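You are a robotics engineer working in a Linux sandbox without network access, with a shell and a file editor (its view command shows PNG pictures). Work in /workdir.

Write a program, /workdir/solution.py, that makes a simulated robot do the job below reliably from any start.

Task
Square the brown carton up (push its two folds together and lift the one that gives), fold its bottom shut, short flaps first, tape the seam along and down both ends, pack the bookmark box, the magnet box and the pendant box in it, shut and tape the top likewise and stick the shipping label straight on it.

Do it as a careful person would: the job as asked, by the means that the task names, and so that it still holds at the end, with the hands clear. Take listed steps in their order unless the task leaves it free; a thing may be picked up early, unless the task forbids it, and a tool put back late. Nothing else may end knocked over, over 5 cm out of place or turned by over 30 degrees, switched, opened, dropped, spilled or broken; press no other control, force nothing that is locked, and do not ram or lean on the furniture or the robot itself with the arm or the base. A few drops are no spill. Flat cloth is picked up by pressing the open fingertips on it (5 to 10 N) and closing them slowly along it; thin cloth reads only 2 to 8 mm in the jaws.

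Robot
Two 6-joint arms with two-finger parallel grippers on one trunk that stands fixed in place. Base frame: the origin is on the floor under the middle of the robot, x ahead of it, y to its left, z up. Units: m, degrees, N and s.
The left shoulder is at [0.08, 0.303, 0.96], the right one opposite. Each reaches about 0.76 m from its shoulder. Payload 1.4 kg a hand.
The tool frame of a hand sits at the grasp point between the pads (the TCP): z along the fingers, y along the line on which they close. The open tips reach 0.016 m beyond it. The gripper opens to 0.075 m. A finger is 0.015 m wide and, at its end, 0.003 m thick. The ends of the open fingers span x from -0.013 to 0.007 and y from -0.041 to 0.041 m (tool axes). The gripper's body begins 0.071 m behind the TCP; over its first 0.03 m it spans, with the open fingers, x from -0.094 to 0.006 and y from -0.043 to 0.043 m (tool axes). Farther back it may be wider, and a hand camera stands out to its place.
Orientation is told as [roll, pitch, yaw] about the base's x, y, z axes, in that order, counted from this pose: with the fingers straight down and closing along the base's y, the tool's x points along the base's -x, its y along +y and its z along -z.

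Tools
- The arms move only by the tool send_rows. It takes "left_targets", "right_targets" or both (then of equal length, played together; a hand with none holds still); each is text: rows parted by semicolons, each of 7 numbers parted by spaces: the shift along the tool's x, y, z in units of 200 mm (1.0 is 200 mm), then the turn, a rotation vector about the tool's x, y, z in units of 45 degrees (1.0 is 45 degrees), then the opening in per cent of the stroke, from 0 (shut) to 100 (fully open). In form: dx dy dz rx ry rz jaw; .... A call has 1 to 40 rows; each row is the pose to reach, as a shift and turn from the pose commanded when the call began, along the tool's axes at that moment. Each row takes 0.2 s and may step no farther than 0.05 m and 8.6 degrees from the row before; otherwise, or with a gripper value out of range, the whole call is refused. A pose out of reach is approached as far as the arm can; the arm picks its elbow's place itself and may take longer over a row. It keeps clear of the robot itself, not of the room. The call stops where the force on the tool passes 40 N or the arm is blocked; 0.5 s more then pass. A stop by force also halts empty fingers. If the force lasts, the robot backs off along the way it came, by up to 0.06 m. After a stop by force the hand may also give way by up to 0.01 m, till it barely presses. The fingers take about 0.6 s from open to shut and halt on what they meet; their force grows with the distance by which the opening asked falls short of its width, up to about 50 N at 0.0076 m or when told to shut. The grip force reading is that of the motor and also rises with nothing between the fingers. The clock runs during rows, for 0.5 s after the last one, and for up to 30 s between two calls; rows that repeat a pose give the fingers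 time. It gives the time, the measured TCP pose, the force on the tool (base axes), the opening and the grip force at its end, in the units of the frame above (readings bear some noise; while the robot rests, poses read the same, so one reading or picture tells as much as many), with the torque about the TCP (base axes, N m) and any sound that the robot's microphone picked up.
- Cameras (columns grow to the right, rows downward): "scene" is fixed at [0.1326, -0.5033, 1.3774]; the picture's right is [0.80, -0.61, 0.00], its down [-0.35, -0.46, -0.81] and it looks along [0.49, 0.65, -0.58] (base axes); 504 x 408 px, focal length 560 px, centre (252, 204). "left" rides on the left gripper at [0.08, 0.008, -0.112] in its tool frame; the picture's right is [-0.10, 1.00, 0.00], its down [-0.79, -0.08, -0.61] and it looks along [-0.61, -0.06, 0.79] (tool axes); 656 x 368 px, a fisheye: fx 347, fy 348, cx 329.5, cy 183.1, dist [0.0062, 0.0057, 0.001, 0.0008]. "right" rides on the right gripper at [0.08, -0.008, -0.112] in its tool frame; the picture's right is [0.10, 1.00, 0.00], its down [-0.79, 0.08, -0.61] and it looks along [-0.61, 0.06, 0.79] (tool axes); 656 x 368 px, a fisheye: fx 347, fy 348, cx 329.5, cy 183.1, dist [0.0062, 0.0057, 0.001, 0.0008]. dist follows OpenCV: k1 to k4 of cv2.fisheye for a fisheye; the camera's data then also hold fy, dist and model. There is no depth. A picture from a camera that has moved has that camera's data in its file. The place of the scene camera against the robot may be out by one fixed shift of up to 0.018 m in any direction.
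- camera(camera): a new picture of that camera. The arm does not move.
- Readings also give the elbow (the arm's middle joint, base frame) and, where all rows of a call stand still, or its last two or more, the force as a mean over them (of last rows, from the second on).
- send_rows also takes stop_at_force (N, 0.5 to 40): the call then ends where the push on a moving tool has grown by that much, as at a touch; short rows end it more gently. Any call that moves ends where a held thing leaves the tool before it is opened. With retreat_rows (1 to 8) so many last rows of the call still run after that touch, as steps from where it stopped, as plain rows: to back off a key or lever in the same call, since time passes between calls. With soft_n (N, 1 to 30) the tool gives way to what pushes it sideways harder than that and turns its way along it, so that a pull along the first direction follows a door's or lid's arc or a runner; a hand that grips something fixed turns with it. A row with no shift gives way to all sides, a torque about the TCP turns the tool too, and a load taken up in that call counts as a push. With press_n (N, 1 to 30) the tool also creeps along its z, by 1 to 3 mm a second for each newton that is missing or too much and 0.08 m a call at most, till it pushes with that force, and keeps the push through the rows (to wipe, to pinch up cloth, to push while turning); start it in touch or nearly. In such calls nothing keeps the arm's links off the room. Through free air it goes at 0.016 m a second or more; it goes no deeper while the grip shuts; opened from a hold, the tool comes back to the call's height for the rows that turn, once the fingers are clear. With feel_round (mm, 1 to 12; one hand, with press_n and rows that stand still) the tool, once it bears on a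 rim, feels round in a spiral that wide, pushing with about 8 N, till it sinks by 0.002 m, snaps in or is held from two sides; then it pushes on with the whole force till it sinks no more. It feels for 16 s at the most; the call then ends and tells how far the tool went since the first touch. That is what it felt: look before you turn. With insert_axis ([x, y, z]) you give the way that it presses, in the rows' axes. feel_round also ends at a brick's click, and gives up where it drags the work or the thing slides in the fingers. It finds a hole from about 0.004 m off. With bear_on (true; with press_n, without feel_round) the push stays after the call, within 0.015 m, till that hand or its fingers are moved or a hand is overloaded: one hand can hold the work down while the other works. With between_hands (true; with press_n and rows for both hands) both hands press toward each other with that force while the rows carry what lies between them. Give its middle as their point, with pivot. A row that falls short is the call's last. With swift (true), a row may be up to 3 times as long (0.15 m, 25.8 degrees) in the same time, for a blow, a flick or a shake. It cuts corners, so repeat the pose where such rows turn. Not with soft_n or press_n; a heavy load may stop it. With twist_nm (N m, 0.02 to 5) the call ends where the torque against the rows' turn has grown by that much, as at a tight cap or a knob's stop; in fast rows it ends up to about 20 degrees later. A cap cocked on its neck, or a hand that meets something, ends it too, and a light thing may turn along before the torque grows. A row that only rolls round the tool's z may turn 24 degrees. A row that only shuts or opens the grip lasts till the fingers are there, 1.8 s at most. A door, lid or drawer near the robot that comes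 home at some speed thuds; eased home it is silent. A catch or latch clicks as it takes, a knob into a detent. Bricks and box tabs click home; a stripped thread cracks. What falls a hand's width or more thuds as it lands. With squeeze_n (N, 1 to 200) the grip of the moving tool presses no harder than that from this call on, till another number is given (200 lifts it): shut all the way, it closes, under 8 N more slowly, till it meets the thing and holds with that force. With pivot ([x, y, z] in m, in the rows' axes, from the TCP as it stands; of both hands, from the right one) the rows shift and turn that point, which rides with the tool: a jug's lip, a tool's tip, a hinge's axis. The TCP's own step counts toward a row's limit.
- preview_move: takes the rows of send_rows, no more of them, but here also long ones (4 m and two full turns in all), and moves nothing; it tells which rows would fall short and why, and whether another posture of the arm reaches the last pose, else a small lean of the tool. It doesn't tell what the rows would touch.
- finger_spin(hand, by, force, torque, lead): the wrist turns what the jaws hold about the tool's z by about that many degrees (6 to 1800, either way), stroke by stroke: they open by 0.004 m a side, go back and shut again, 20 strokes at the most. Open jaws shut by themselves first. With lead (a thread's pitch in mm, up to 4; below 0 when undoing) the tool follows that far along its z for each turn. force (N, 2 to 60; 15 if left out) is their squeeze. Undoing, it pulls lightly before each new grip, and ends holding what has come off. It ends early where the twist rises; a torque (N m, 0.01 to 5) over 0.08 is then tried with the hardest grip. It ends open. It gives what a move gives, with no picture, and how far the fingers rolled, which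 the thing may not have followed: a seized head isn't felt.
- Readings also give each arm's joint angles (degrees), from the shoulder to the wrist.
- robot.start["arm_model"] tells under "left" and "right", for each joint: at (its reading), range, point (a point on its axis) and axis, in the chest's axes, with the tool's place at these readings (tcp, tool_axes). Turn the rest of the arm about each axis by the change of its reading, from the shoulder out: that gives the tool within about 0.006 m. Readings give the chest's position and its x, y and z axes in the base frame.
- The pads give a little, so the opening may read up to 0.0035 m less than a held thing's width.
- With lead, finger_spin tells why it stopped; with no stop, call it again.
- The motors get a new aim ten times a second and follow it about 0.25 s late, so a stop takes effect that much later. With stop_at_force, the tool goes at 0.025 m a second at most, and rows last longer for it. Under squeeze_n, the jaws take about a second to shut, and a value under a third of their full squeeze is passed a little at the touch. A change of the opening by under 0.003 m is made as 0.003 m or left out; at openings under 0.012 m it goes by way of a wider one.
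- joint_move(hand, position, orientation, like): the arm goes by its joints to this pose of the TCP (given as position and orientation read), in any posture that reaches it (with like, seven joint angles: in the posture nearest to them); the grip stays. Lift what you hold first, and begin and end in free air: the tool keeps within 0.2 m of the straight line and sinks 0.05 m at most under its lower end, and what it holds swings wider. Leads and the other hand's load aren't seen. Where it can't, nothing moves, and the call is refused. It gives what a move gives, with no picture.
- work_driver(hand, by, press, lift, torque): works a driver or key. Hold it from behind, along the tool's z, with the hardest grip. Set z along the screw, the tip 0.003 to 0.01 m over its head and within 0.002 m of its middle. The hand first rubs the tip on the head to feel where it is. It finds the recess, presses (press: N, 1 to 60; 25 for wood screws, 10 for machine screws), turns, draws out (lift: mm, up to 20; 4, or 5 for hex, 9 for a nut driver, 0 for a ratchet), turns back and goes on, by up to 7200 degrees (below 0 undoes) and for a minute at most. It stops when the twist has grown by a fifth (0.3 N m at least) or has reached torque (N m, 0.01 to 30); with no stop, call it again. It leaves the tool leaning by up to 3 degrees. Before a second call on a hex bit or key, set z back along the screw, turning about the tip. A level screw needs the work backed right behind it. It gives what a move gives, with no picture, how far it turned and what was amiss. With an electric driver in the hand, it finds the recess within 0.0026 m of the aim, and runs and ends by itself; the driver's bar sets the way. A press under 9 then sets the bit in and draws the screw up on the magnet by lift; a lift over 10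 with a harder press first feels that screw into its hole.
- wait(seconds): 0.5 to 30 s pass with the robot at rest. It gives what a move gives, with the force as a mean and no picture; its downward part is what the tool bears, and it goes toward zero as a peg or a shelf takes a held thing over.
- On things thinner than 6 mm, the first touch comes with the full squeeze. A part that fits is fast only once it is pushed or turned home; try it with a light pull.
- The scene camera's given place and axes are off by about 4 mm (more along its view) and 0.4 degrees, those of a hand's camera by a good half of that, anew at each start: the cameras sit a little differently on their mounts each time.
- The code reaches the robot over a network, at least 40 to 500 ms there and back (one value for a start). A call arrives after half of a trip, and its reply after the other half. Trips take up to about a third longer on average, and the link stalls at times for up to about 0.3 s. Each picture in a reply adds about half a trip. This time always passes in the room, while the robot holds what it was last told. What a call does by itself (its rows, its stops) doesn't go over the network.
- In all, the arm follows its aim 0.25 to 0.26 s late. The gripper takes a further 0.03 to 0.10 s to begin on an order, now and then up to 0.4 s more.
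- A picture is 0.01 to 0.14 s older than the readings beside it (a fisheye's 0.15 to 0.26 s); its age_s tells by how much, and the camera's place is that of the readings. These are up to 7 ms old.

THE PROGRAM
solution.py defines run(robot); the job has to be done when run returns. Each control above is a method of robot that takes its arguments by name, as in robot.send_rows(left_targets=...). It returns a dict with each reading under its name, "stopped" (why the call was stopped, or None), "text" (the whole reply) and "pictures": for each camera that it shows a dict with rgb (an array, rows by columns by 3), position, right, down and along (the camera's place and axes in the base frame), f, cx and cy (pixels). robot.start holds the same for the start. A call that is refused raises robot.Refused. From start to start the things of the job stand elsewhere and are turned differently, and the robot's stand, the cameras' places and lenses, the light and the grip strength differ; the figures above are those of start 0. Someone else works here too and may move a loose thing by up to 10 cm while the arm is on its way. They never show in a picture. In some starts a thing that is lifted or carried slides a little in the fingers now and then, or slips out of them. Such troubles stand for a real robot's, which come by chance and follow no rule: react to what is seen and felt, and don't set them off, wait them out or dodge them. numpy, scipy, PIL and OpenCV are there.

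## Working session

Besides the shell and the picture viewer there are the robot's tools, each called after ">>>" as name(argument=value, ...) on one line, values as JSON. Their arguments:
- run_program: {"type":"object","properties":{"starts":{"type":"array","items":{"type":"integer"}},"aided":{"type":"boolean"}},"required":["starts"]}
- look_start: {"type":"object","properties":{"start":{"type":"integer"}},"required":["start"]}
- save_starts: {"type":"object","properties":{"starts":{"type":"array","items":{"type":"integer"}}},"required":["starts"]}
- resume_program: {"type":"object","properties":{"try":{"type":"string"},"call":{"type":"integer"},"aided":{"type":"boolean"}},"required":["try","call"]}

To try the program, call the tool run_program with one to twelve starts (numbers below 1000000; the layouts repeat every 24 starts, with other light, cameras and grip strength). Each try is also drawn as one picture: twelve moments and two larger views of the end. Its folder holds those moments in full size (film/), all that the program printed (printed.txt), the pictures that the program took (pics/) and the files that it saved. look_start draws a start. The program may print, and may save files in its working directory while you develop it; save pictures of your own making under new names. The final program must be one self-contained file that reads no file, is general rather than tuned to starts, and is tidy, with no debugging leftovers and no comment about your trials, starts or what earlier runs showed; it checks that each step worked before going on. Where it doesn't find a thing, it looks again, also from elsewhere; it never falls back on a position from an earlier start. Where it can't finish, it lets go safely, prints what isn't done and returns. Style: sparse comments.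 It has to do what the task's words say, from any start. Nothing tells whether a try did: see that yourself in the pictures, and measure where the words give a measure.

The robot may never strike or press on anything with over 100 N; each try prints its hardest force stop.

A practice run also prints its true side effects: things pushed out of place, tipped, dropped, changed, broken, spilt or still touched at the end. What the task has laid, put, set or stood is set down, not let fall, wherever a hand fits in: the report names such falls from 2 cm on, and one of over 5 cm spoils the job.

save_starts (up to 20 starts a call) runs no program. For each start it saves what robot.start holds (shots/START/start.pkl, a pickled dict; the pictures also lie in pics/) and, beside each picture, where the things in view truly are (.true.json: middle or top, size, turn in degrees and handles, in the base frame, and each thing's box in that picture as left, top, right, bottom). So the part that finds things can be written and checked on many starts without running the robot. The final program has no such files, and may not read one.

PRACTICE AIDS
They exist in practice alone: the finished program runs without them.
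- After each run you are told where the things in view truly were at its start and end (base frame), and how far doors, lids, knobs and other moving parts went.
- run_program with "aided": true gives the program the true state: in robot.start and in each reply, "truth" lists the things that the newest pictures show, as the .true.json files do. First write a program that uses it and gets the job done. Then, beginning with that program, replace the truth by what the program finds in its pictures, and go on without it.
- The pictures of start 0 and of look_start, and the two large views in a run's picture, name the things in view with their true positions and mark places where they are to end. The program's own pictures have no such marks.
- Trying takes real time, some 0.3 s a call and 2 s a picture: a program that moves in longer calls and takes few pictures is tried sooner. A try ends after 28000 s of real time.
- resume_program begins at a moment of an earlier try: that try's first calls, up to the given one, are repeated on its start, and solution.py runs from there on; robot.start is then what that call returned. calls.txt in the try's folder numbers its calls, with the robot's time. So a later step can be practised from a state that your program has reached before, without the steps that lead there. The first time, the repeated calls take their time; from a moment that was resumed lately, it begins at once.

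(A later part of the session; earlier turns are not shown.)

```bash
cd /workdir && cat src/j_place.py
```

```text
# ---------------------------------------------------------------- the work place

BODY = [Block(pose((-0.1, 0, 0.45)), (0.25, 0.6, 0.45)), Block(pose((-0.1, 0, 0.45)), (0.273, 0.6, 0.42)),
        Block(pose((-0.05, 0, 1.1)), (0.09, 0.1, 0.4))]
GUN_PARTS = (((-0.085, -0.018, 0.029), (0.07, 0.013, 0.029)), ((0.037, 0.0075, 0.029), (0.053, 0.053, 0.029)),
             ((0.12, -0.04, 0.029), (0.035, 0.025, 0.029)))
FLAT_BULK = ((0.075, 0, 0.006), (0.185, FLAP_END, 0.006))


def rest_pose(hand):
    return arm_frames(hand, vec(4, 0, 92, 68, 90, 0))[-1]


def lying(T, size):
    return Block(up(T, size[2] / 2), np.asarray(size) / 2)


def gun_blocks(G):
    return [Block(G @ pose(centre), half) for centre, half in GUN_PARTS]


def beside(balls, blocks):
    return min([1.0] + [float((b.distance(balls[:, :3]) - balls[:, 3]).min()) for b in blocks])


def footprint(C, hand, T):
    """The room, lined up with the frame C, that a hand at T takes near the table."""
    balls = placed(inv(C), np.vstack([arm_balls(hand, T, 0), placed(T, tip_balls(0))]))
    low = balls[balls[:, 2] - balls[:, 3] < 0.048]
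    a, b = (low[:, :3] - low[:, 3:]).min(0), (low[:, :3] + low[:, 3:]).max(0)
    return Block(C @ pose((a + b) / 2), (b - a) / 2 + (0.004, 0.004, 0.1))


def first_good(options, score, enough):
    """The first option that scores enough, else the best; and its score."""
    best = (None, -1.0)
    for option in options:
        value = score(option)
        if value > best[1]:
            best = (option, value)
        if value >= enough:
            break
    return best


class Place:
    """What stands where, how to look at it, and free travel between it."""

    def __init__(self, robot):
        self.rig = Rig(robot)
        self.boxes, self.gun, self.label, self.carton = {}, None, None, None
        self.form, self.shear, self.bulk = None, 88.0, FLAT_BULK
        self.edge, self.wall, self.back = None, 0.41, 0.39
        self.load, self.carried, self.station = dict.fromkeys(HANDS), None, None
        self.gun_home = self.gun_turned = self.bending = None

    def blocks(self, *skip):
        out = BODY + [Block(pose((0.4, self.wall + 0.5, 1.0)), (1.0, 0.5, 1.0)),
                      Block(self.edge @ pose((self.back, 0, 0), rot(EY, 20)) @ pose((0.2, 0, 0.1)), (0.2, 0.32, 0.25))]
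        out += [lying(T, BOXES[name][1]) for name, T in self.boxes.items() if name not in skip]
        if self.gun is not None and "gun" not in skip:
            out += gun_blocks(self.gun)
        if self.label is not None and "label" not in skip:
            out += [lying(self.label @ pose((0.026, 0, 0)), (0.12, 0.118, FEEDER_TOP)), Block(up(self.label, FEEDER_TOP), (*LABEL_HALF, 0))]
        if self.carton is not None and "carton" not in skip:
            out.append(Block(self.carton @ pose(self.bulk[0]), self.bulk[1]))
        return out

    def on_table(self, points):
        """How far the points stay behind the table's front edge."""
        return float(apply(inv(self.edge), points[..., :3])[..., 0].min())

    def slack(self, hand, poses, blocks, jaw=0.0, partner=None):
        """The least clearance (m) over some poses; a degree of room in the joints counts as 2 mm."""
        least = room(hand, *poses) * 0.002
        for T in poses if least > 0 else ():
            balls = arm_balls(hand, T, jaw)
            least = min(least, clearance(balls, blocks), beside(placed(T, tip_balls(jaw)), blocks),
                        1.0 if partner is None else apart(balls, partner))
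            if least > 0 and beside(balls, BODY) < 0.045:
                # The robot keeps clear of itself by its own readings.
                least = min(least, beside(arm_balls(hand, self.rig.corrected(hand, T, -1), jaw), BODY))
        return least

    def partner(self, hand):
        h, rig = other(hand), self.rig
        balls = arm_balls(h, rig.at[h], rig.jaw[h])
        return balls if self.load[h] is None else np.vstack([balls, placed(rig.at[h], self.load[h])])

    def travel(self, hand, goal, jaw=None, extra=()):
        rig, load, blocks, stops = self.rig, self.load[hand], self.blocks() + list(extra), 0
        for attempt in range(5):
            way = free_way(hand, rig.cmd[hand], goal, blocks, self.partner(hand), load, rig.jaw[hand] if jaw is None else jaw, stops)
            stop = rig.move(speed=0.2 if load is None else 0.14, turn=40, jaw=jaw, **{hand: way})
            off = gap(rig.at[hand], goal)
            held_up = stop or off[0] > 0.035 or off[1] > 10
            if off[0] > 0.005 and load is None or held_up: print("  travel off", hand, stop, np.round(off, 3), (rig.at[hand] - goal)[:3, 3])  # DEBUG
            if not held_up and (off[0] < 0.008 or load is not None or attempt > stops):
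                return
            rig.resync(hand)
            if held_up:
                stops += 1
                steps = [shifted(rig.cmd[hand], 0.025 * unit(d)) for d in itertools.product((-1, 0, 1), (-1, 0, 1), (0, 1)) if any(d)]
                rig.move(speed=0.06, **{hand: max(steps, key=lambda T: self.slack(hand, [T], blocks, rig.jaw[hand], self.partner(hand)))})
        raise Failed(f"the {hand} arm does not get through")

    def rest(self, *hands):
        for h in hands:
            if max(gap(self.rig.cmd[h], rest_pose(h))) > 0.01:
                self.travel(h, rest_pose(h), jaw=0.0)

    def back_off(self):
        rig = self.rig
        rig.resync(*HANDS)
        rig.move(speed=0.06, **{h: up(rig.at[h], 0.04) for h in HANDS})

    def snapshot(self, hand):
        self.rig.wait(0.5)
        return self.rig.look(hand)

    def view_from(self, hand, target, distances=(0.22, 0.3), elevations=(50, 90), near=None, avoid=(), extra=(), show=None, side=EZ):
        """A picture of a point from its given side, in a posture close to near and far from the pictures in avoid."""
        blocks, partner = self.blocks() + list(extra), self.partner(hand)
        q = solve_arm(hand, self.rig.cmd[hand] if near is None else near)[0]

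        def cost(T):
            eye = apply(T, CAMERA)
            return (np.abs(solve_arm(hand, T)[0] - q).max() + 600 * max(0, 0.52 - unit(eye - target) @ side)
                    + (0 if show is None else 250 * (1 - in_sight(T, show)))
                    + sum(1500 * max(0, 0.15 - norm(eye - v.T[:3, 3])) for v in avoid))

        for T in sorted(viewpoints(hand, target, distances, elevations, 4000, 0 if show is None else 32), key=cost):
            if self.slack(hand, [T], blocks, partner=partner) > 0.02:
                self.travel(hand, T, jaw=0.0, extra=extra)
                return [self.snapshot(hand)]
        return []

    def seek(self, finder, name, hand, target, views=(), **where):
        """Run a finder on the given pictures, then on new ones from further places."""
        views = list(views)
        found = finder(views) if views else None
        for attempt in range(4):
            if found is not None:
                return found
            if attempt == 2:
                where.update(distances=(0.3, 0.45), elevations=(35, 90))
            views += self.view_from(hand, target, avoid=views, **where)
            found = finder(views[-1:]) if views else None
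            if found is None and attempt:
                found = finder(views + [self.rig.look("scene")])
        if found is None:
            raise Failed(f"the {name} is not to be seen")
        return found

    def hunt(self, finder, name, near, views=(), extra=()):
        """Like seek, but all over the table, beginning near a point."""
        views = list(views)
        spots = [apply(self.edge, (x, y, 0)) for x in (0.1, 0.3) for y in (-0.42, -0.14, 0.14, 0.36)]
        spots = [near] + sorted(spots, key=lambda spot: norm(spot - near))
        found = finder(views) if views else None
        while found is None and spots:
            spot = spots.pop(0)
            hand = HANDS[int(spot[1] < 0)]
            self.rest(other(hand))
            new = self.view_from(hand, spot, (0.28, 0.42), (42, 90), extra=extra)
            views += new
            found = finder(new) if new else None
            found = finder(views) if found is None and len(views) > 1 else found
        if found is None:
            raise Failed(f"the {name} is not to be seen")
        return found

    def inspect(self, finder, name, hand, grasp, target, jaw):
        """Find a thing anew from close by, if possible with the hand already turned for its grasp."""
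        T, views = tip_at(target, grasp[:3, :3], (-0.03, 0, 0.105)), []
        if unit(apply(T, CAMERA) - target)[2] > 0.65 and self.slack(hand, [T], self.blocks(), jaw, self.partner(hand)) > 0.012:
            self.travel(hand, T, jaw=jaw)
            views = [self.snapshot(hand)]
        return self.seek(finder, name, hand, target, views, near=up(grasp, 0.08))

    def set_carton(self, T, form):
        self.carton, self.form = T, form
        self.bulk = ((0, 0, form.half[2]), form.half + 0.003)

    def view_carton(self, hand, finder):
        near = on_end(self.carton, hand, -0.02, self.form.height + 0.03, 20, off=0.05)
        end = MIRROR[hand] * HALF_L
        show = [(end, y, z) for y in (-0.04, 0.04) for z in np.linspace(0.02, self.form.height - 0.02, 4)]
        show += [self.form.half * (x, y, z) for x in (-1, 1) for y in (-1, 1) for z in (0, 2)]
        return self.seek(finder, "carton", hand, apply(self.carton, (0, 0, self.form.half[2])), distances=(0.33, 0.42),
                         elevations=(32, 55), near=near, show=apply(self.carton, show), side=-inward(self.carton, hand))

    def measure(self, *hands):
        """Find the opened carton anew with each of these hands; returns each picture with its own finding."""
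        def finder(views):
            T, shear, share = find_carton(views[-1], self.form, self.carton)
            if share < 0.6 or gap(T, self.carton)[0] > 0.04:
                T, shear, share = find_carton(views[-1], self.form, self.carton, (0, -25, 25, -50, 50))
            if share > 0.4:
                self.carton = T
            return (views[-1], T, shear) if share > 0.6 and views[-1].name in HANDS else None

        for _ in range(2):
            before, found = self.carton, []
            for h in hands:
                found.append(self.view_carton(h, finder))
            self.carton, self.shear = blend(found[0][1], found[-1][1], 0.5), (found[0][2] + found[-1][2]) / 2
            if gap(before, self.carton)[0] < 0.04:
                break
        return [f[:2] for f in found]

    def survey(self):
        rig = self.rig
        views = [rig.look(c, data) for c, data in rig.robot.start["pictures"].items()]
        clutter = [Block(pose((0.8, 0, TABLE)), (0.6, 1.0, FEEDER_TOP))]
        for _ in range(3):
            flat = spot_flat(views)
            if flat is None:
                rig.move(**{h: rest_pose(h) for h in HANDS})
                views = [rig.look(c) for c in ("scene",) + HANDS]
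                continue
            self.edge = find_table_edge(views, flat)
            if self.edge is None:
                self.edge = flat @ flat_pose(0.075, -FLAP_END, 90, 0)
            self.rest("right", "left")
            views = [self.snapshot(h) for h in HANDS]
            for h in HANDS:
                blocks, partner = self.blocks() + clutter, self.partner(h)
                poses = [T for T in viewpoints(h, apply(flat, FLAT_BULK[0]), (0.29, 0.38), (50, 90), 2500)
                         if abs(T[:3, 1] @ flat[:3, 0]) > 0.45 and self.slack(h, [T], blocks, partner=partner) > 0.022]
                for T in varied(h, poses, 9, rig.cmd[h]) if poses else ():
                    self.travel(h, T, extra=clutter)
                    views.append(self.snapshot(h))
                self.travel(h, rest_pose(h), extra=clutter)
            views.append(rig.look("scene"))
            self.carton, sound = adjust(rig, views, flat)
            if sound:
                break
            views = views[-1:] + [rig.look(c) for c in HANDS]
        else:
            raise Failed("the flat carton cannot be measured")
        edge = find_table_edge(views, self.carton)
        self.edge = self.edge if edge is None else edge
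        left, right = apply(self.edge, (0.22, 0.32, 0)), apply(self.edge, (0.25, -0.35, 0))
        self.label = self.hunt(find_label, "label", left + self.edge[:3, 0] * 0.1, views, clutter)
        for name in BOXES:
            self.boxes[name] = self.hunt(lambda v: find_box(v, name), name + " box", left, views, clutter)
        self.gun = self.hunt(find_gun, "tape gun", right, views, clutter)
        self.widen()

    def widen(self):
        """The wall and the leaflet lie beyond all things."""
        corners = [apply(T, BOXES[name][1] * (a, b, 0)) for name, T in self.boxes.items() for a in (-0.5, 0.5) for b in (-0.5, 0.5)]
        self.wall = max(self.wall, max(p[1] for p in corners + [apply(self.label, (0, 0.06, 0))]) + 0.07)
        self.back = max(self.back, apply(inv(self.edge), corners)[:, 0].max() + 0.03)
```

```bash
cd /workdir && cat src/l_gun.py
```

```text
# ---------------------------------------------------------------- the tape gun

GUN_JAW = 0.05
END, TAIL = HALF_L + 0.008, 0.052


class Gun(Boxes):
    def gun_spot(self, keep_out):
        """A place and a turn in which the gun can be set down with one grasp and taken with the other."""
        blocks, home = self.blocks("gun"), self.gun_home
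        spots = [flat_pose(home[0, 3] + x, home[1, 3] + y, yaw) for x in np.arange(-0.2, 0.081, 0.02)
                 for y in np.arange(-0.12, 0.061, 0.02) for yaw in range(40, 111, 7)]

        def score(G):
            balls = placed(G, GUN_BALLS)
            holds = [up(G @ grasp, z) for grasp in (TURNING, WORKING) for z in (0, 0.08)]
            return min(room("right", *holds) * 0.002, beside(balls, blocks + keep_out), self.on_table(balls[6:]) - 0.029, 0.022
                       ) - 0.03 * abs(G[1, 3] - home[1, 3]) - 0.01 * abs(G[0, 3] - home[0, 3])

        G, value = first_good(spots, score, 1)
        if value < 0:
            raise Failed("there is no room to turn the tape gun")
        return G

    def locate_gun(self, H):
        old = self.gun
        self.gun = self.inspect(lambda views: find_gun(views, old[:3, 3]), "tape gun", "right", H,
                                apply(old, (-0.04, -0.01, 0.045)), STROKE)

    def can_grasp(self, G, grasp):
        return self.slack("right", [G @ grasp, up(G @ grasp, 0.06)], self.blocks("gun"), GUN_JAW) > 0.004

    def take_gun(self, grasp):
        """Tells whether the gun is in the hand, which then stands a little above its place."""
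        rig = self.rig
        self.locate_gun(self.gun @ grasp)
        G = self.gun
        if not self.can_grasp(G, grasp):
            return False
        self.travel("right", up(G @ grasp, 0.06), jaw=GUN_JAW)
        if not rig.move(right=up(G @ grasp, 0.002), speed=0.05, hold=1, options=GENTLY):
            if 0.017 < rig.grip("right", 200) < 0.026:
                self.gun, self.carried = None, ("right", "gun", G, grasp)
                self.load["right"] = placed(inv(grasp), GUN_BALLS)
                rig.move(right=[bearing_gun(up(G, z), grasp) for z in (0.003, 0.04)], speed=0.05, hold=1)
                return True
        rig.release("right", GUN_JAW)
        rig.move(right=up(G @ grasp, 0.08))
        return False

    def put_gun(self, G):
        rig, grasp = self.rig, self.carried[-1]
        self.travel("right", bearing_gun(up(G, 0.04), grasp))
        rig.move(right=[bearing_gun(up(G, 0.002), grasp), up(G @ grasp, 0.002)], speed=0.04, hold=1)
        rig.release("right", GUN_JAW)
        self.gun, self.load["right"], self.carried = G, None, None
        rig.move(right=up(rig.cmd["right"], 0.08))

    def turn_gun(self, G):
        """Bring the gun to this pose on the table, in stages if no one grasp does it, and see that it lies there."""
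        def stage(now):
            turn = wrap(heading(now[:3, 0]) - heading(G[:3, 0]))
            holds = [grasp for grasp in GUN_GRASPS if self.can_grasp(now, grasp)]
            goals = [G @ flat_pose(0, 0, turn * s, 0) for s in (0, 0.25, 0.5, 0.75)]
            return next(((goal, grasp) for goal in goals for grasp in holds if self.can_grasp(goal, grasp)), None)

        for _ in range(8):
            off, plan = gap(self.gun, G), stage(self.gun)
            if off[0] < 0.02 and off[1] < 7:
                return
            if plan is None:
                self.drag_gun(lambda S: self.on_table(S[:3, 3]) > 0.08 and stage(S), lambda S: gap(S, G)[0] < off[0] - 0.08)
            elif self.take_gun(plan[1]):
                self.put_gun(plan[0])
                self.locate_gun(self.gun @ plan[1])
        raise Failed("the tape gun cannot be moved")

    def drag_gun(self, *tests):
        plan = next(filter(None, (self.drag_plan(self.gun, HUB, GUN_BALLS, self.blocks("gun"), test) for test in tests)), None)
        if plan is None:
            raise Failed("the tape gun lies out of reach")
        before = self.gun
        self.locate_gun(before @ plan[1])
        if gap(before, self.gun)[0] < 0.02:
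            self.drag(self.gun, plan[2], {plan[0]: plan[1]}, 11)
            self.gun = plan[2]
            self.locate_gun(self.gun @ plan[1])

    def hold_gun(self):
        for _ in range(4):
            if not self.can_grasp(self.gun, WORKING):
                self.turn_gun(self.gun_turned)
            if self.take_gun(WORKING):
                return
        raise Failed("the tape gun cannot be taken")

    def steadying_for(self, C, deck):
        """The gun's lean for the left end wall, and two poses for the left hand clear of it: one waiting, one holding."""
        sweeps, blocks = {}, self.blocks("carton")
        for lean in (56, 62, 68, 74, 80, 86):
            guns = [rolling(C, a, deck + z, lean) for a, z in ((-0.1, 0.012), (-0.13, 0), (-0.125, -TAIL), (-0.14, -TAIL))]
            body = np.vstack([placed(G, GUN_BALLS) for G in guns])
            if min(self.slack("right", [G @ WORKING for G in guns], blocks, 0.022), beside(body, blocks)) > 0.006:
                sweeps[lean] = np.vstack([body] + [arm_balls("right", self.rig.corrected("right", G @ WORKING, -1), 0.022) for G in guns])
        if not sweeps:
            raise Failed("the tape gun does not reach the carton's left end")
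        top, dice = [Block(up(C, deck / 2), (0.114, 0.079, deck / 2))], np.random.default_rng(0)
        low, high = vec(-0.06, -0.055, -70, 35, -120), vec(0.05, -0.03, 20, 80, 60)

        def score(style):
            poses = [steadying(C, deck + z, style) for z in (0, 0.025)]
            worst = min(room("left", *poses) * 0.001 - 0.01, beside(arm_balls("left", poses[0], 0), top) - 0.004)
            if worst < 0:
                return worst - 0.1, 0
            balls = arm_balls("left", self.rig.corrected("left", up(poses[0], 0.01), -1), 0)
            return max((min(apart(balls, sweep), 0.05) - 0.0003 * abs(lean - 68), lean) for lean, sweep in sweeps.items())

        style = max(dice.uniform(low, high, (200, 5)), key=score)
        best = score(style)
        for size in np.geomspace(0.1, 0.02, 150):
            trial = np.clip(style + (high - low) * dice.normal(0, size, 5), low, high)
            style, best = max((style, best), (trial, score(trial)), key=lambda pair: pair[1])
        print("   steadying", best, style)  # DEBUG
        if best[0] < 0.003:
            raise Failed("the left hand cannot steady the carton")
        waits = [arm_frames("left", vec(a, b, 85, 55, 90, 0))[-1] for a in (10, 0, -8, -15) for b in (-10, -25)]
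        aside = first_good(waits, lambda T: self.slack("left", [T], blocks, partner=sweeps[best[1]]), 0.04)[0]
        return best[1], aside, style

    def roller(self):
        return apply(inv(self.carton) @ self.rig.at["right"] @ inv(WORKING), ROLLER)

    def roll(self, *keys):
        """Lead the gun through keys of taping(); tells whether that ran out tape in one piece."""
        rig, rig.heard = self.rig, ""
        stop = rig.move(right=[taping(self.carton, *key) for key in keys], speed=0.04, turn=20, hold=1)
        print("     roll", (self.roller() * 1000).round(), (rig.force("right") + EZ * 4.7) @ self.carton[:3, :3], rig.heard)  # DEBUG
        return not stop and "rip" in rig.heard and "snap" not in rig.heard

    def meet_wall(self, along, height, lean, force, turn=0.0):
        """Press the roller on an end wall; returns where it meets it and whether the tape was heard to take."""
        takes = False
        for _ in range(3):
            takes |= self.roll((along, height, lean, force, 0 if along > 0 else 180, turn))
            before, along = along, self.roller()[0]
            if abs(along - before) < 0.004:
                break
        return along, takes

    def first_half(self, deck, C):
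        """Up the right end wall and along the seam, while the left hand keeps the flaps down."""
        rig, axle = self.rig, deck + 0.012
        self.travel("right", taping(C, END + 0.04, deck - TAIL + 0.01, 0))
        self.travel("left", astride(C, deck + 0.08), jaw=STROKE)
        rig.move(left=astride(C, deck + 0.02), speed=0.05)
        rig.move(left=[astride(C, deck + 0.005), astride(C, deck, 13)], speed=0.04, hold=1, jaw=0.044)
        for turn, lean in ((0, 0), (6, -4), (-6, -4), (0, -8), (11, -6), (-11, -6)):
            self.roll((END + 0.012, deck - TAIL, lean, 0, 0, turn))
            wall, good = self.meet_wall(END, deck - TAIL, lean, 6, turn)
            if good:
                break
        self.carton = C @ pose((wall - END, 0, 0))
        good = good and self.roll((END, deck - 0.005, lean, 6, 0, turn), (END - 0.002, axle + 0.002, lean / 2, 4.5, 15, turn / 2),
                                  (0.1, axle + 0.002, 0, 5, 70))
        if good and self.roller()[0] > 0.104:
            self.roll((0.106, axle + 0.016, 0), (0.098, axle + 0.012, 0), (0.098, axle, 0, 5))
        good = (good and self.roller()[0] < 0.105 and self.roll((0.09, axle, 0, 9), (0.01, axle, 0, 10))
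                and abs(self.roller()[2] - axle + 0.004) < 0.016)
        if not good:
            along, _, height = self.roller()
            self.roll((along + 0.012, height + 0.005, 0), (along + 0.02, deck + 0.1, 0))
        rig.move(left=[astride(C, deck + 0.005), astride(C, deck + 0.05, along=-0.11)], speed=0.08)
        return good

    def second_half(self, deck, C, lean, aside, style):
        """On along the seam and down the left end wall, where the left hand steadies the carton."""
        rig, axle = self.rig, deck + 0.012
        self.bulk = ((0, 0, deck / 2), (HALF_L, HALF_W, deck / 2))
        self.travel("left", aside, jaw=0.0)
        good = self.roll((-0.04, axle, lean * 0.15, 9), (-0.075, axle, lean * 0.5, 8), (-0.09, axle, lean, 7))
        if good:
            level = min(deck, self.roller()[2] - 0.008)
            self.travel("left", steadying(C, deck + 0.025, style))
            rig.move(left=[steadying(C, deck + 0.002, style), steadying(C, deck, style, 12)], speed=0.04, hold=1)
            for wide in (0.008, 0.018):
                self.roll((-0.11, axle, lean, 6), (-END - wide, level + 0.007, lean, 4), (-END - wide / 2, level - 0.013, lean, 2, 180))
                wall = self.meet_wall(-END, level - 0.017, lean, 5)[0]
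                if self.roller()[2] < level - 0.003:
                    break
            good = self.roller()[2] < level - 0.003 and self.roll((wall, level - TAIL, lean, 5.5, 180))
            self.roll((wall - 0.016, self.roller()[2], lean))
            rig.move(left=[steadying(C, deck + 0.002, style), steadying(C, deck + 0.018, style)], speed=0.06)
            self.travel("left", aside)
        self.roll((-0.138, max(self.roller()[2], deck - 0.01), lean), (-0.128, deck + 0.03, lean * 0.8),
                  (-0.1, deck + 0.075, lean * 0.5), (-0.05, deck + 0.105, lean * 0.2))
        return good

    def tape(self, form):
        """One strip from wall to wall, torn off as the gun leaves; the carton takes the form only if that is whole."""
        self.hold_gun()
        C, deck = self.carton, form.height
        self.measure("left")
        if gap(C, self.carton)[0] < 0.02 and gap(C, self.carton)[1] < 7:
            self.carton = C
            plan = self.steadying_for(C, deck)
            good = self.first_half(deck, C) and self.second_half(deck, C, *plan)
            self.rig.look("scene"); print("   taped", good, angles())  # DEBUG
            self.set_carton(self.carton, form if good else AJAR[form])
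        self.put_gun(self.gun_turned)
```

```bash
cd /workdir && cat src/d_rig.py src/g_things.py
```

```text
# ---------------------------------------------------------------- motion

class Rig:
    """Both arms, moved by absolute poses."""

    def __init__(self, robot):
        self.robot = robot
        self.cmd, self.asked, self.at, self.read, self.cast = {}, {}, {}, {}, {}
        self.offset = {h: np.zeros((2, 6)) for h in HANDS}
        self.mount = {c: np.eye(4) for c in HANDS + ("scene",)}
        self.held, self.gentle, self.heard = dict.fromkeys(HANDS, 0.0), set(), ""
        self.take(robot.start)
        self.resync(*HANDS)
        self.jaw = {h: self.opening(h) for h in HANDS}

    def resync(self, *hands):
        for h in hands:
            self.cmd[h], self.asked[h] = self.at[h].copy(), self.read[h].copy()

    def corrected(self, hand, T, sign=1.0):
        """The true pose for a read one, or (sign -1) the pose to ask for."""
        q = solve_arm(hand, T)[0]
        fixed, sag = self.offset[hand]
        return arm_frames(hand, q + sign * (fixed + sag * levers(hand, q)))[-1] @ inv(arm_frames(hand, q)[-1]) @ T

    def recount(self):
        self.cmd = {h: self.corrected(h, self.asked[h]) for h in HANDS}
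        self.take(self.last)

    def take(self, reply):
        if "left_position" in reply:
            self.last = reply
            self.heard += str(reply.get("heard") or "")
            for h in HANDS:
                self.read[h] = pose(reply[h + "_position"], from_rpy(reply[h + "_orientation"]))
                self.at[h] = self.corrected(h, self.read[h])
        return reply

    def opening(self, hand):
        return float(self.last[hand + "_opening"])

    def check_grips(self):
        for h, width in self.held.items():
            if self.jaw[h] == 0 and self.opening(h) < max(width - 0.005, width / 3):
                self.held[h] = 0.0
                self.resync(*HANDS)
                raise Slipped(f"the {h} hand has lost its load")

    def force(self, hand):
        return np.array(self.last[hand + "_force"], float)

    def look(self, camera, data=None):
        if data is None:
            data = self.robot.camera(camera=camera)["pictures"][camera]
        view = View(data, self.cast.get(camera))
        self.cast.setdefault(camera, view.cast)
        view.name, view.given, view.read = camera, view.T.copy(), self.read.get(camera)
        if camera in HANDS:
            for part in hand_hulls(self.opening(camera)):
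                view.hide_hull(apply(view.read, part))
        self.repose(view)
        for h in HANDS:
            if h != camera:
                view.hide_balls(arm_balls(h, self.at[h], self.opening(h)))
                view.hide_hull(apply(self.at[h], np.vstack(hand_hulls(self.opening(h)))))
        return view

    def repose(self, view):
        view.T = view.given @ self.mount[view.name]
        if view.name in HANDS:
            view.T = self.corrected(view.name, view.read) @ inv(view.read) @ view.T

    def wait(self, seconds):
        self.take(self.robot.wait(seconds=seconds))

    def play(self, tracks, **options):
        """Send per-hand lists of (pose, opening), one entry a row."""
        emptied = {h for h in self.gentle & set(tracks) if not self.held[h]}
        if emptied:
            options, self.gentle = {"squeeze_n": 200, **options}, self.gentle - emptied
        n = max(len(t) for t in tracks.values())
        tracks = {h: list(t) + [t[-1]] * (n - len(t)) for h, t in tracks.items()}
        size = math.ceil(n / math.ceil(n / 40))
        for first in range(0, n, size):
            args, ends = {}, {}
            for h, track in tracks.items():
                rows, ask, back = [], self.asked[h], inv(self.asked[h])
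                for T, jaw in track[first:first + size]:
                    if room(h, self.corrected(h, T, -1)) < 0: print("OUT OF REACH", h, solve_arm(h, T)[0].round())  # DEBUG
                    goal = within_reach(h, self.corrected(h, T, -1))
                    ask = blend(ask, goal, 1 / max(1.0, *np.divide(gap(ask, goal), (0.049, 8.5))))
                    D = back @ ask
                    row = [*D[:3, 3] / 0.2, *np.degrees(logm(D[:3, :3])) / 45, np.clip(jaw / STROKE * 100, 0, 100)]
                    rows.append(" ".join(f"{v:.5f}" for v in row))
                args[h + "_targets"], ends[h] = "; ".join(rows), (T, ask, jaw)
            reply = self.take(self.robot.send_rows(**args, **options))
            for h, end in ends.items():
                self.cmd[h], self.asked[h], self.jaw[h] = end
            self.check_grips()
            if reply["stopped"]:
                self.wait(0.5)
                self.resync(*HANDS)
                return reply["stopped"]
            short = [h for h in HANDS if f"{h} hand out of reach" in reply["text"]]
            if short:
                self.resync(*short)
                return "out of reach"
        return None

    def move(self, speed=0.12, turn=35.0, hold=0, jaw=None, options=None, **paths):
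        """Lead hands through lists of poses; lists of equal length are kept in step."""
        paths = {h: [self.cmd[h]] + (p if isinstance(p, list) else [p]) for h, p in paths.items()}
        legs = max(len(p) for p in paths.values())
        paths = {h: p + [p[-1]] * (legs - len(p)) for h, p in paths.items()}
        cost = [0.0]
        for i in range(1, legs):
            gaps = np.array([gap(p[i - 1], p[i]) for p in paths.values()])
            cost.append(cost[-1] + max(1e-6, (gaps / (min(speed * 0.2, 0.045), min(turn * 0.2, 8.0))).max()))
        n = max(1, math.ceil(cost[-1]))
        marks = np.interp(np.arange(1, n + 1) * cost[-1] / n, cost, np.arange(legs))
        tracks = {}
        for h, p in paths.items():
            want = jaw.get(h, self.jaw[h]) if isinstance(jaw, dict) else self.jaw[h] if jaw is None else jaw
            tracks[h] = []
            for m in marks:
                i = min(int(m), legs - 2)
                tracks[h].append((blend(p[i], p[i + 1], m - i), want))
            tracks[h] += [tracks[h][-1]] * hold
        return self.play(tracks, **(options or {}))

    def grip(self, hand, squeeze):
        """Shut the jaws with this force; returns their opening."""
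        self.play({hand: [(self.cmd[hand], 0.0)] * 7}, squeeze_n=squeeze)
        self.held[hand] = self.opening(hand)
        self.gentle.add(hand)
        return self.held[hand]

    def release(self, hand, width):
        self.play({hand: [(self.cmd[hand], width)] * 3})
        self.held[hand] = 0.0
# ---------------------------------------------------------------- the things and how they are found

BOXES = {"bookmark": ("purple", vec(0.15, 0.045, 0.022)), "magnet": ("teal", vec(0.1, 0.052, 0.03)),
         "pendant": ("yellow", vec(0.054, 0.054, 0.034))}
LABEL_HALF, FEEDER_TOP = vec(0.057, 0.038), 0.075
HALF_L, HALF_W = 0.1135, 0.0785
FOLD_A, FOLD_B, FLAP_END = -0.11, 0.26, 0.126


def flat_edges():
    low, high = 0.0068, 0.0122
    rims = [strand((FOLD_B, -0.048, high), (FOLD_B, 0.048, high), EX), strand((FOLD_A, -0.048, low), (FOLD_A, 0.048, low), -EX)]
    slots = []
    for s in (-1, 1):
        rims += [strand((FOLD_A, s * 0.1238, low), (0.04, s * 0.1238, high), s * EY),
                 strand((0.042, s * FLAP_END, high), (FOLD_B, s * FLAP_END, high), s * EY),
                 strand((0.258, s * 0.052, high), (0.258, s * 0.124, high), EX),
                 strand((-0.106, s * 0.052, low), (-0.106, s * 0.124, low), -EX)]
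        slots.append(strand((0.04, s * 0.052, high), (0.04, s * 0.124, high), EX))
    return np.vstack(rims), np.vstack(slots)


FLAT_RIMS, FLAT_SLOTS = flat_edges()


def around(T, spread, step):
    return heading(T[:3, 0]) + np.arange(-spread, spread + 1, step)


def sharpest(views, point, count=3):
    """The views that see a point and its surroundings from nearest and steepest."""
    ring = point + np.array([(0, 0, 0)] + [(0.05 * cos(a), 0.05 * sin(a), 0) for a in range(0, 360, 45)])

    def merit(view):
        ray = view.T[:3, 3] - point
        return (1 - sample(view.hidden, view.project(ring), 1.0).mean()) ** 3 * ray[2] / norm(ray) ** 2

    return sorted(views, key=merit, reverse=True)[:count]


def pixels(view, T, length):
    return int(np.clip(view.f[0] * length / norm(view.T[:3, 3] - T[:3, 3]), 3, 31))


def spot_flat(views, near=None, spread=0.0):
    middle = (FOLD_A + FOLD_B) / 2
    yaws = np.arange(-165, -15, 3) if near is None else around(near, 12, 2)
    T, score = search(views, "brown", TABLE + 0.01, lambda x, y: rectangle(x, y, (FOLD_B - middle, FLAP_END), 0.03),
                      0.26, yaws, None if near is None else apply(near, (middle, 0, 0)), spread)
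    return T @ pose((-middle, 0, 0)) if score > 0.25 else None


def find_flat(views):
    T = spot_flat(views)
    if T is not None:
        T, share = refine(views, [v.field("warm") for v in views], FLAT_RIMS, T)
        return T if share > 0.45 else None


def box_field(view, colour, T):
    """A box's pixels: those of about its colour, and its print, which is brighter than the table round it."""
    ring = view.project(apply(T, [(r * cos(a), r * sin(a), 0) for r in (0.07, 0.1) for a in range(0, 360, 10)]))
    grey = (sample(view.saturation, ring) < 0.15) & (sample(view.hidden, ring, 1.0) < 0.01)
    table = np.median(sample(view.light, ring)[grey] if grey.any() else view.light)
    vivid = (np.abs(wrap(view.hue - HUES[colour][0])) < 40) * (view.saturation / HUES[colour][2] - 0.25) / 0.6
    close = cv2.distanceTransform((vivid < 0.4).astype(np.uint8), cv2.DIST_L2, 3) < 2 * pixels(view, T, 0.009)
    return filled(np.clip(np.maximum(vivid, close * (view.light - table - 0.15) / 0.3), 0, 1), pixels(view, T, 0.01))


def find_box(views, name, near=None, spread=0.14):
    colour, size = BOXES[name]
    T, score = search(views, colour, TABLE + size[2] * 0.8, lambda x, y: rectangle(x, y, size / 2), size[0] / 2 + 0.04,
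                      np.arange(0, 90 if size[0] == size[1] else 180, 6), near, spread, 7, 0.1)
    if score < 0.18:
        return None
    views = sharpest(views, T[:3, 3])
    corners = size * np.array([(x, y, z) for x in (-0.5, 0, 0.5) for y in (-0.5, 0.5) for z in (0, 1)])
    top = size * np.array([(x, y, 1) for x in np.linspace(-0.45, 0.45, 12) for y in np.linspace(-0.45, 0.45, 12)])
    starts = [vec(0, 0, yaw) for yaw in ((0, -30, 30) if size[0] == size[1] else (0,))]
    for some in (views, views[:1])[:len(views)]:
        fields = [box_field(v, colour, T) for v in some]
        covers = [coverage(v, f, 2) for v, f in zip(some, fields)]
        x = highest(climb(lambda x: sum(c(apply(slid(T, x), corners)) for c in covers), x, np.diag([3, 3, 2])) for x in starts)[1]
        found, share = refine(some, fields, cuboid(size * (-0.5, -0.5, 0), size * (0.5, 0.5, 1), 0.004), slid(T, x), (6, 4, 3))
        hued = sample(some[0].field(colour, 5), some[0].project(apply(found, top))).mean()
        print(f"      box {name} {len(some)} {score:.2f} {x} {share:.2f} {hued:.2f}")  # DEBUG
        if share > 0.45 and hued > 0.05:
            return found
    return None


INSIDE = np.array([(x, y, 0.035) for x in np.linspace(-0.1, 0.1, 21) for y in np.linspace(-0.065, 0.065, 14)])


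def box_area(view, name, C):
    """How much of a box's colour shows inside the carton, as a share of the box's top."""
    colour, size = BOXES[name]
    area = sample(view.field(colour, 9), view.project(apply(C, INSIDE))).sum() * 1e-4
    print(f"      inside {name} {area / (size[0] * size[1]):.2f}")  # DEBUG
    return area / (size[0] * size[1])


HUB = vec(0.037, 0.0075, 0.055)
GUN_EDGES = np.vstack([circle(HUB, 0.038), cuboid((-0.152, -0.0285, 0.013), (-0.03, -0.0075, 0.045))])
GUN_EDGES = GUN_EDGES[GUN_EDGES[:, 0] != -0.03]


def find_gun(views, near=None, spread=0.14):
    def stencil(x, y):
        hub, handle = np.hypot(x - HUB[0], y - HUB[1]), rectangle(x + 0.09, y + 0.018, (0.06, 0.011))
        return np.where(hub < 0.062, (hub < 0.036) * 0.6 - (hub > 0.043), handle)

    T, score = search(views, "red", TABLE + 0.048, stencil, 0.18, np.arange(-180, 180, 5), near, spread)
    if score < 0.25:
        return None
    views = sharpest(views, T[:3, 3])
    T, share = refine(views, [v.field("red", 3) for v in views], GUN_EDGES, T)
    return T if share > 0.4 else None


def find_label(views, near=None, spread=0.14):
    """The label's pose on the table below it; x runs from its free end into the feeder."""
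    def stencil(x, y):
        shape = rectangle(x, y, LABEL_HALF, 0.014)
        return shape * ((shape > 0) | (x > -0.025))

    T, score = search(views, "white", TABLE + FEEDER_TOP, stencil, 0.095, np.arange(-100, 101, 5), near, spread)
    return fit_label(sharpest(views, T[:3, 3] + EZ * FEEDER_TOP), T, (12, 8, 5, 3)) if score > 0.4 else None


def fit_label(views, T, reaches=(30, 20, 10, 6, 3)):
    (a, b), z = LABEL_HALF, FEEDER_TOP
    edges = np.vstack([strand((-a, s * b, z), (a, s * b, z), s * EY, step=0.004) for s in (-1, 1)]
                      + [strand((s * a, -b, z), (s * a, b, z), s * EX, step=0.004) for s in (-1, 1)])
    T, share = refine(views, [v.field("white", pixels(v, T, 0.012)) for v in views], edges, T, reaches, rise=True)
    return T if share > 0.5 else None


def white_at(view, point, size=0.02):
    """Whether label paper shows round this point."""
    around_it = point + np.stack([*np.meshgrid(*[np.linspace(-size, size, 11)] * 2), np.zeros((11, 11))], -1)
    return sample(view.field("white", 13), view.project(around_it)).mean() > 0.5


def find_table_edge(views, flat):
    """A pose on the table's front edge with x pointing onto the table."""
    centre = apply(flat, (0.075, 0, 0))
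    image, seen, cells = level_map(views, [v.field("floor") for v in views], TABLE, centre - 0.45, centre + 0.45)
    points, floor = cells[seen > 0] - centre, image[seen > 0] > 0.4
    best = (0, None)
    for yaw in np.arange(-70, 71, 2.0):
        rows = np.round(points @ vec(cos(yaw), sin(yaw), 0) / GRID).astype(int) + 200
        count = np.bincount(rows, floor, 400)
        step = np.convolve(count, [-1] * 4 + [1] * 4, "same")
        if step.max() > best[0]:
            best = (step.max(), flat_pose(*centre[:2], yaw) @ pose(((step.argmax() - 200.5) * GRID, 0, 0)))
    return best[1] if best[0] > 60 else None


class Form:
    """A state of the opened carton: its outline, its tube's axis and where its walls lie on that."""

    def __init__(self, half_width, height, axis, walls, gable=0.0, limp=False):
        self.height, self.across, self.limp = height, 3 - axis, limp
        self.half = vec(HALF_L, half_width, (height + gable) / 2)
        edges = cuboid((-HALF_L, -half_width, 0), (HALF_L, half_width, height))
        on_walls = (edges[:, axis] > walls[0]) & (edges[:, axis] < walls[1])
        self.edges = edges[(edges[:, 3 + axis] == 0) & (edges[:, 2] < height - gable + 0.001) | on_walls]
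        ridges = [(x, y, height + gable) for x in (-0.11, 0, 0.11) for y in (-0.016, 0.016)]
        self.hull = np.vstack([edges[::4, :3], ridges])

    def placed(self, T, x):
        """The frame after a shift (mm), a turn and a shear (degrees), and a lift (mm)."""
        shear = np.eye(4)
        shear[0, self.across], shear[self.across, self.across] = sin(x[3] * self.limp), cos(x[3] * self.limp)
        return slid(T, x[[0, 1, 2, 4]]) @ shear


TUBE = Form(FLAP_END, 2 * HALF_W, 1, (-0.05, 0.05), limp=True)
TALL = Form(HALF_W, 2 * FLAP_END, 2, (0.076, 0.177), limp=True)
UPTURNED, LYING = Form(HALF_W, 0.179, 2, (0.076, 0.177)), Form(0.0895, 2 * HALF_W, 1, (-0.013, 0.09))
OPEN, SHUT = Form(HALF_W, 0.179, 2, (0, 0.103)), Form(HALF_W, 0.106, 2, (0, 0.106))
AJAR = {UPTURNED: Form(HALF_W, 0.179, 2, (0.076, 0.17), 0.046), SHUT: Form(HALF_W, 0.106, 2, (0, 0.097), 0.046)}


TAILS = {UPTURNED: ((0, 0.169), (0, 0.141), EY), LYING: ((0.08, HALF_W), (0.052, HALF_W), EZ),
         OPEN: ((0, 0.01), (0, 0.038), EY), SHUT: ((0, 0.096), (0, 0.068), EY)}


def tail_line(form, hand):
    """Where the tape's tail lies on the hand's end wall: its two ends and the way across it."""
    a, b, across = TAILS[form]
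    return (MIRROR[hand] * HALF_L, *a), (MIRROR[hand] * HALF_L, *b), across


def seam_line(deck):
    return (-0.1, 0, deck), (0.1, 0, deck), EY


def find_carton(view, form, near, yaws=(0,)):
    """The opened carton's pose, its shear in degrees and the share of its outline that fits."""
    field = view.field("brown", 5)
    cover = coverage(view, field, 4)
    moves = np.vstack([np.diag([8, 8, 3, 3, 0])[:4], (-4, 0, 0, 3, 0)])

    def overlap(x):
        return cover(apply(form.placed(near, x), form.hull)) - 0.5 * abs(x[3]) if -15 <= x[3] <= 88 else -1e9

    def settle_on_edges(first):
        x = first
        for reach in (14, 8, 4, 3):
            marks, scale = trace(view, field, form.edges, form.placed(near, x), reach), max(1.0, reach / 4)
            x = least_squares(lambda x: np.r_[scale * np.arctan(misfit(view, marks, form.placed(near, x)) / scale),
                                              (x - first) / (10, 10, 4, 3, 1.2)], x, max_nfev=25).x
        return (np.abs(misfit(view, marks, form.placed(near, x))) < 2.5).sum() / max(marks[3], 50), x

    starts = [vec(0, 0, yaw, 0, 0) for yaw in yaws] + [vec(a, 0, 0, shear, 0) for a in (-80, 0) for shear in (35, 70) if form is TUBE]
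    share, x = settle_on_edges(highest(climb(overlap, x, moves) for x in starts)[1])
    print(f"      fit {view.name} {x.round(1)} {share:.2f}")  # DEBUG
    return slid(near, (x[0], x[1], x[2] - x[3] / 2 * (form is TALL))), x[3], share


def tape_marks(view, C, a, b, across):
    """How many of 15 points on a line on the carton show tape, by its stronger colour, and how many are in sight."""
    uv = view.project(apply(C, chain(a, b, 15)[:, None] + np.outer((-0.042, -0.008, 0.008, 0.042), across)))
    strength, seen = sample(view.saturation, uv), sample(view.hidden, uv, 1.0).max(1) < 0.01
    card = max(0.25, np.median(strength[seen][:, ::3].max(1))) if seen.any() else 1.0
    shows = strength[:, 1:3].max(1) > 1.25 * card
    print(f"      tape {view.name} {(shows & seen).sum()}/{seen.sum()}", strength[seen].mean(0) if seen.any() else "")  # DEBUG
    return vec((shows & seen).sum(), seen.sum())


def tape_share(view, C, *line):
    shows, seen = tape_marks(view, C, *line)
    return shows / max(seen, 5)
```

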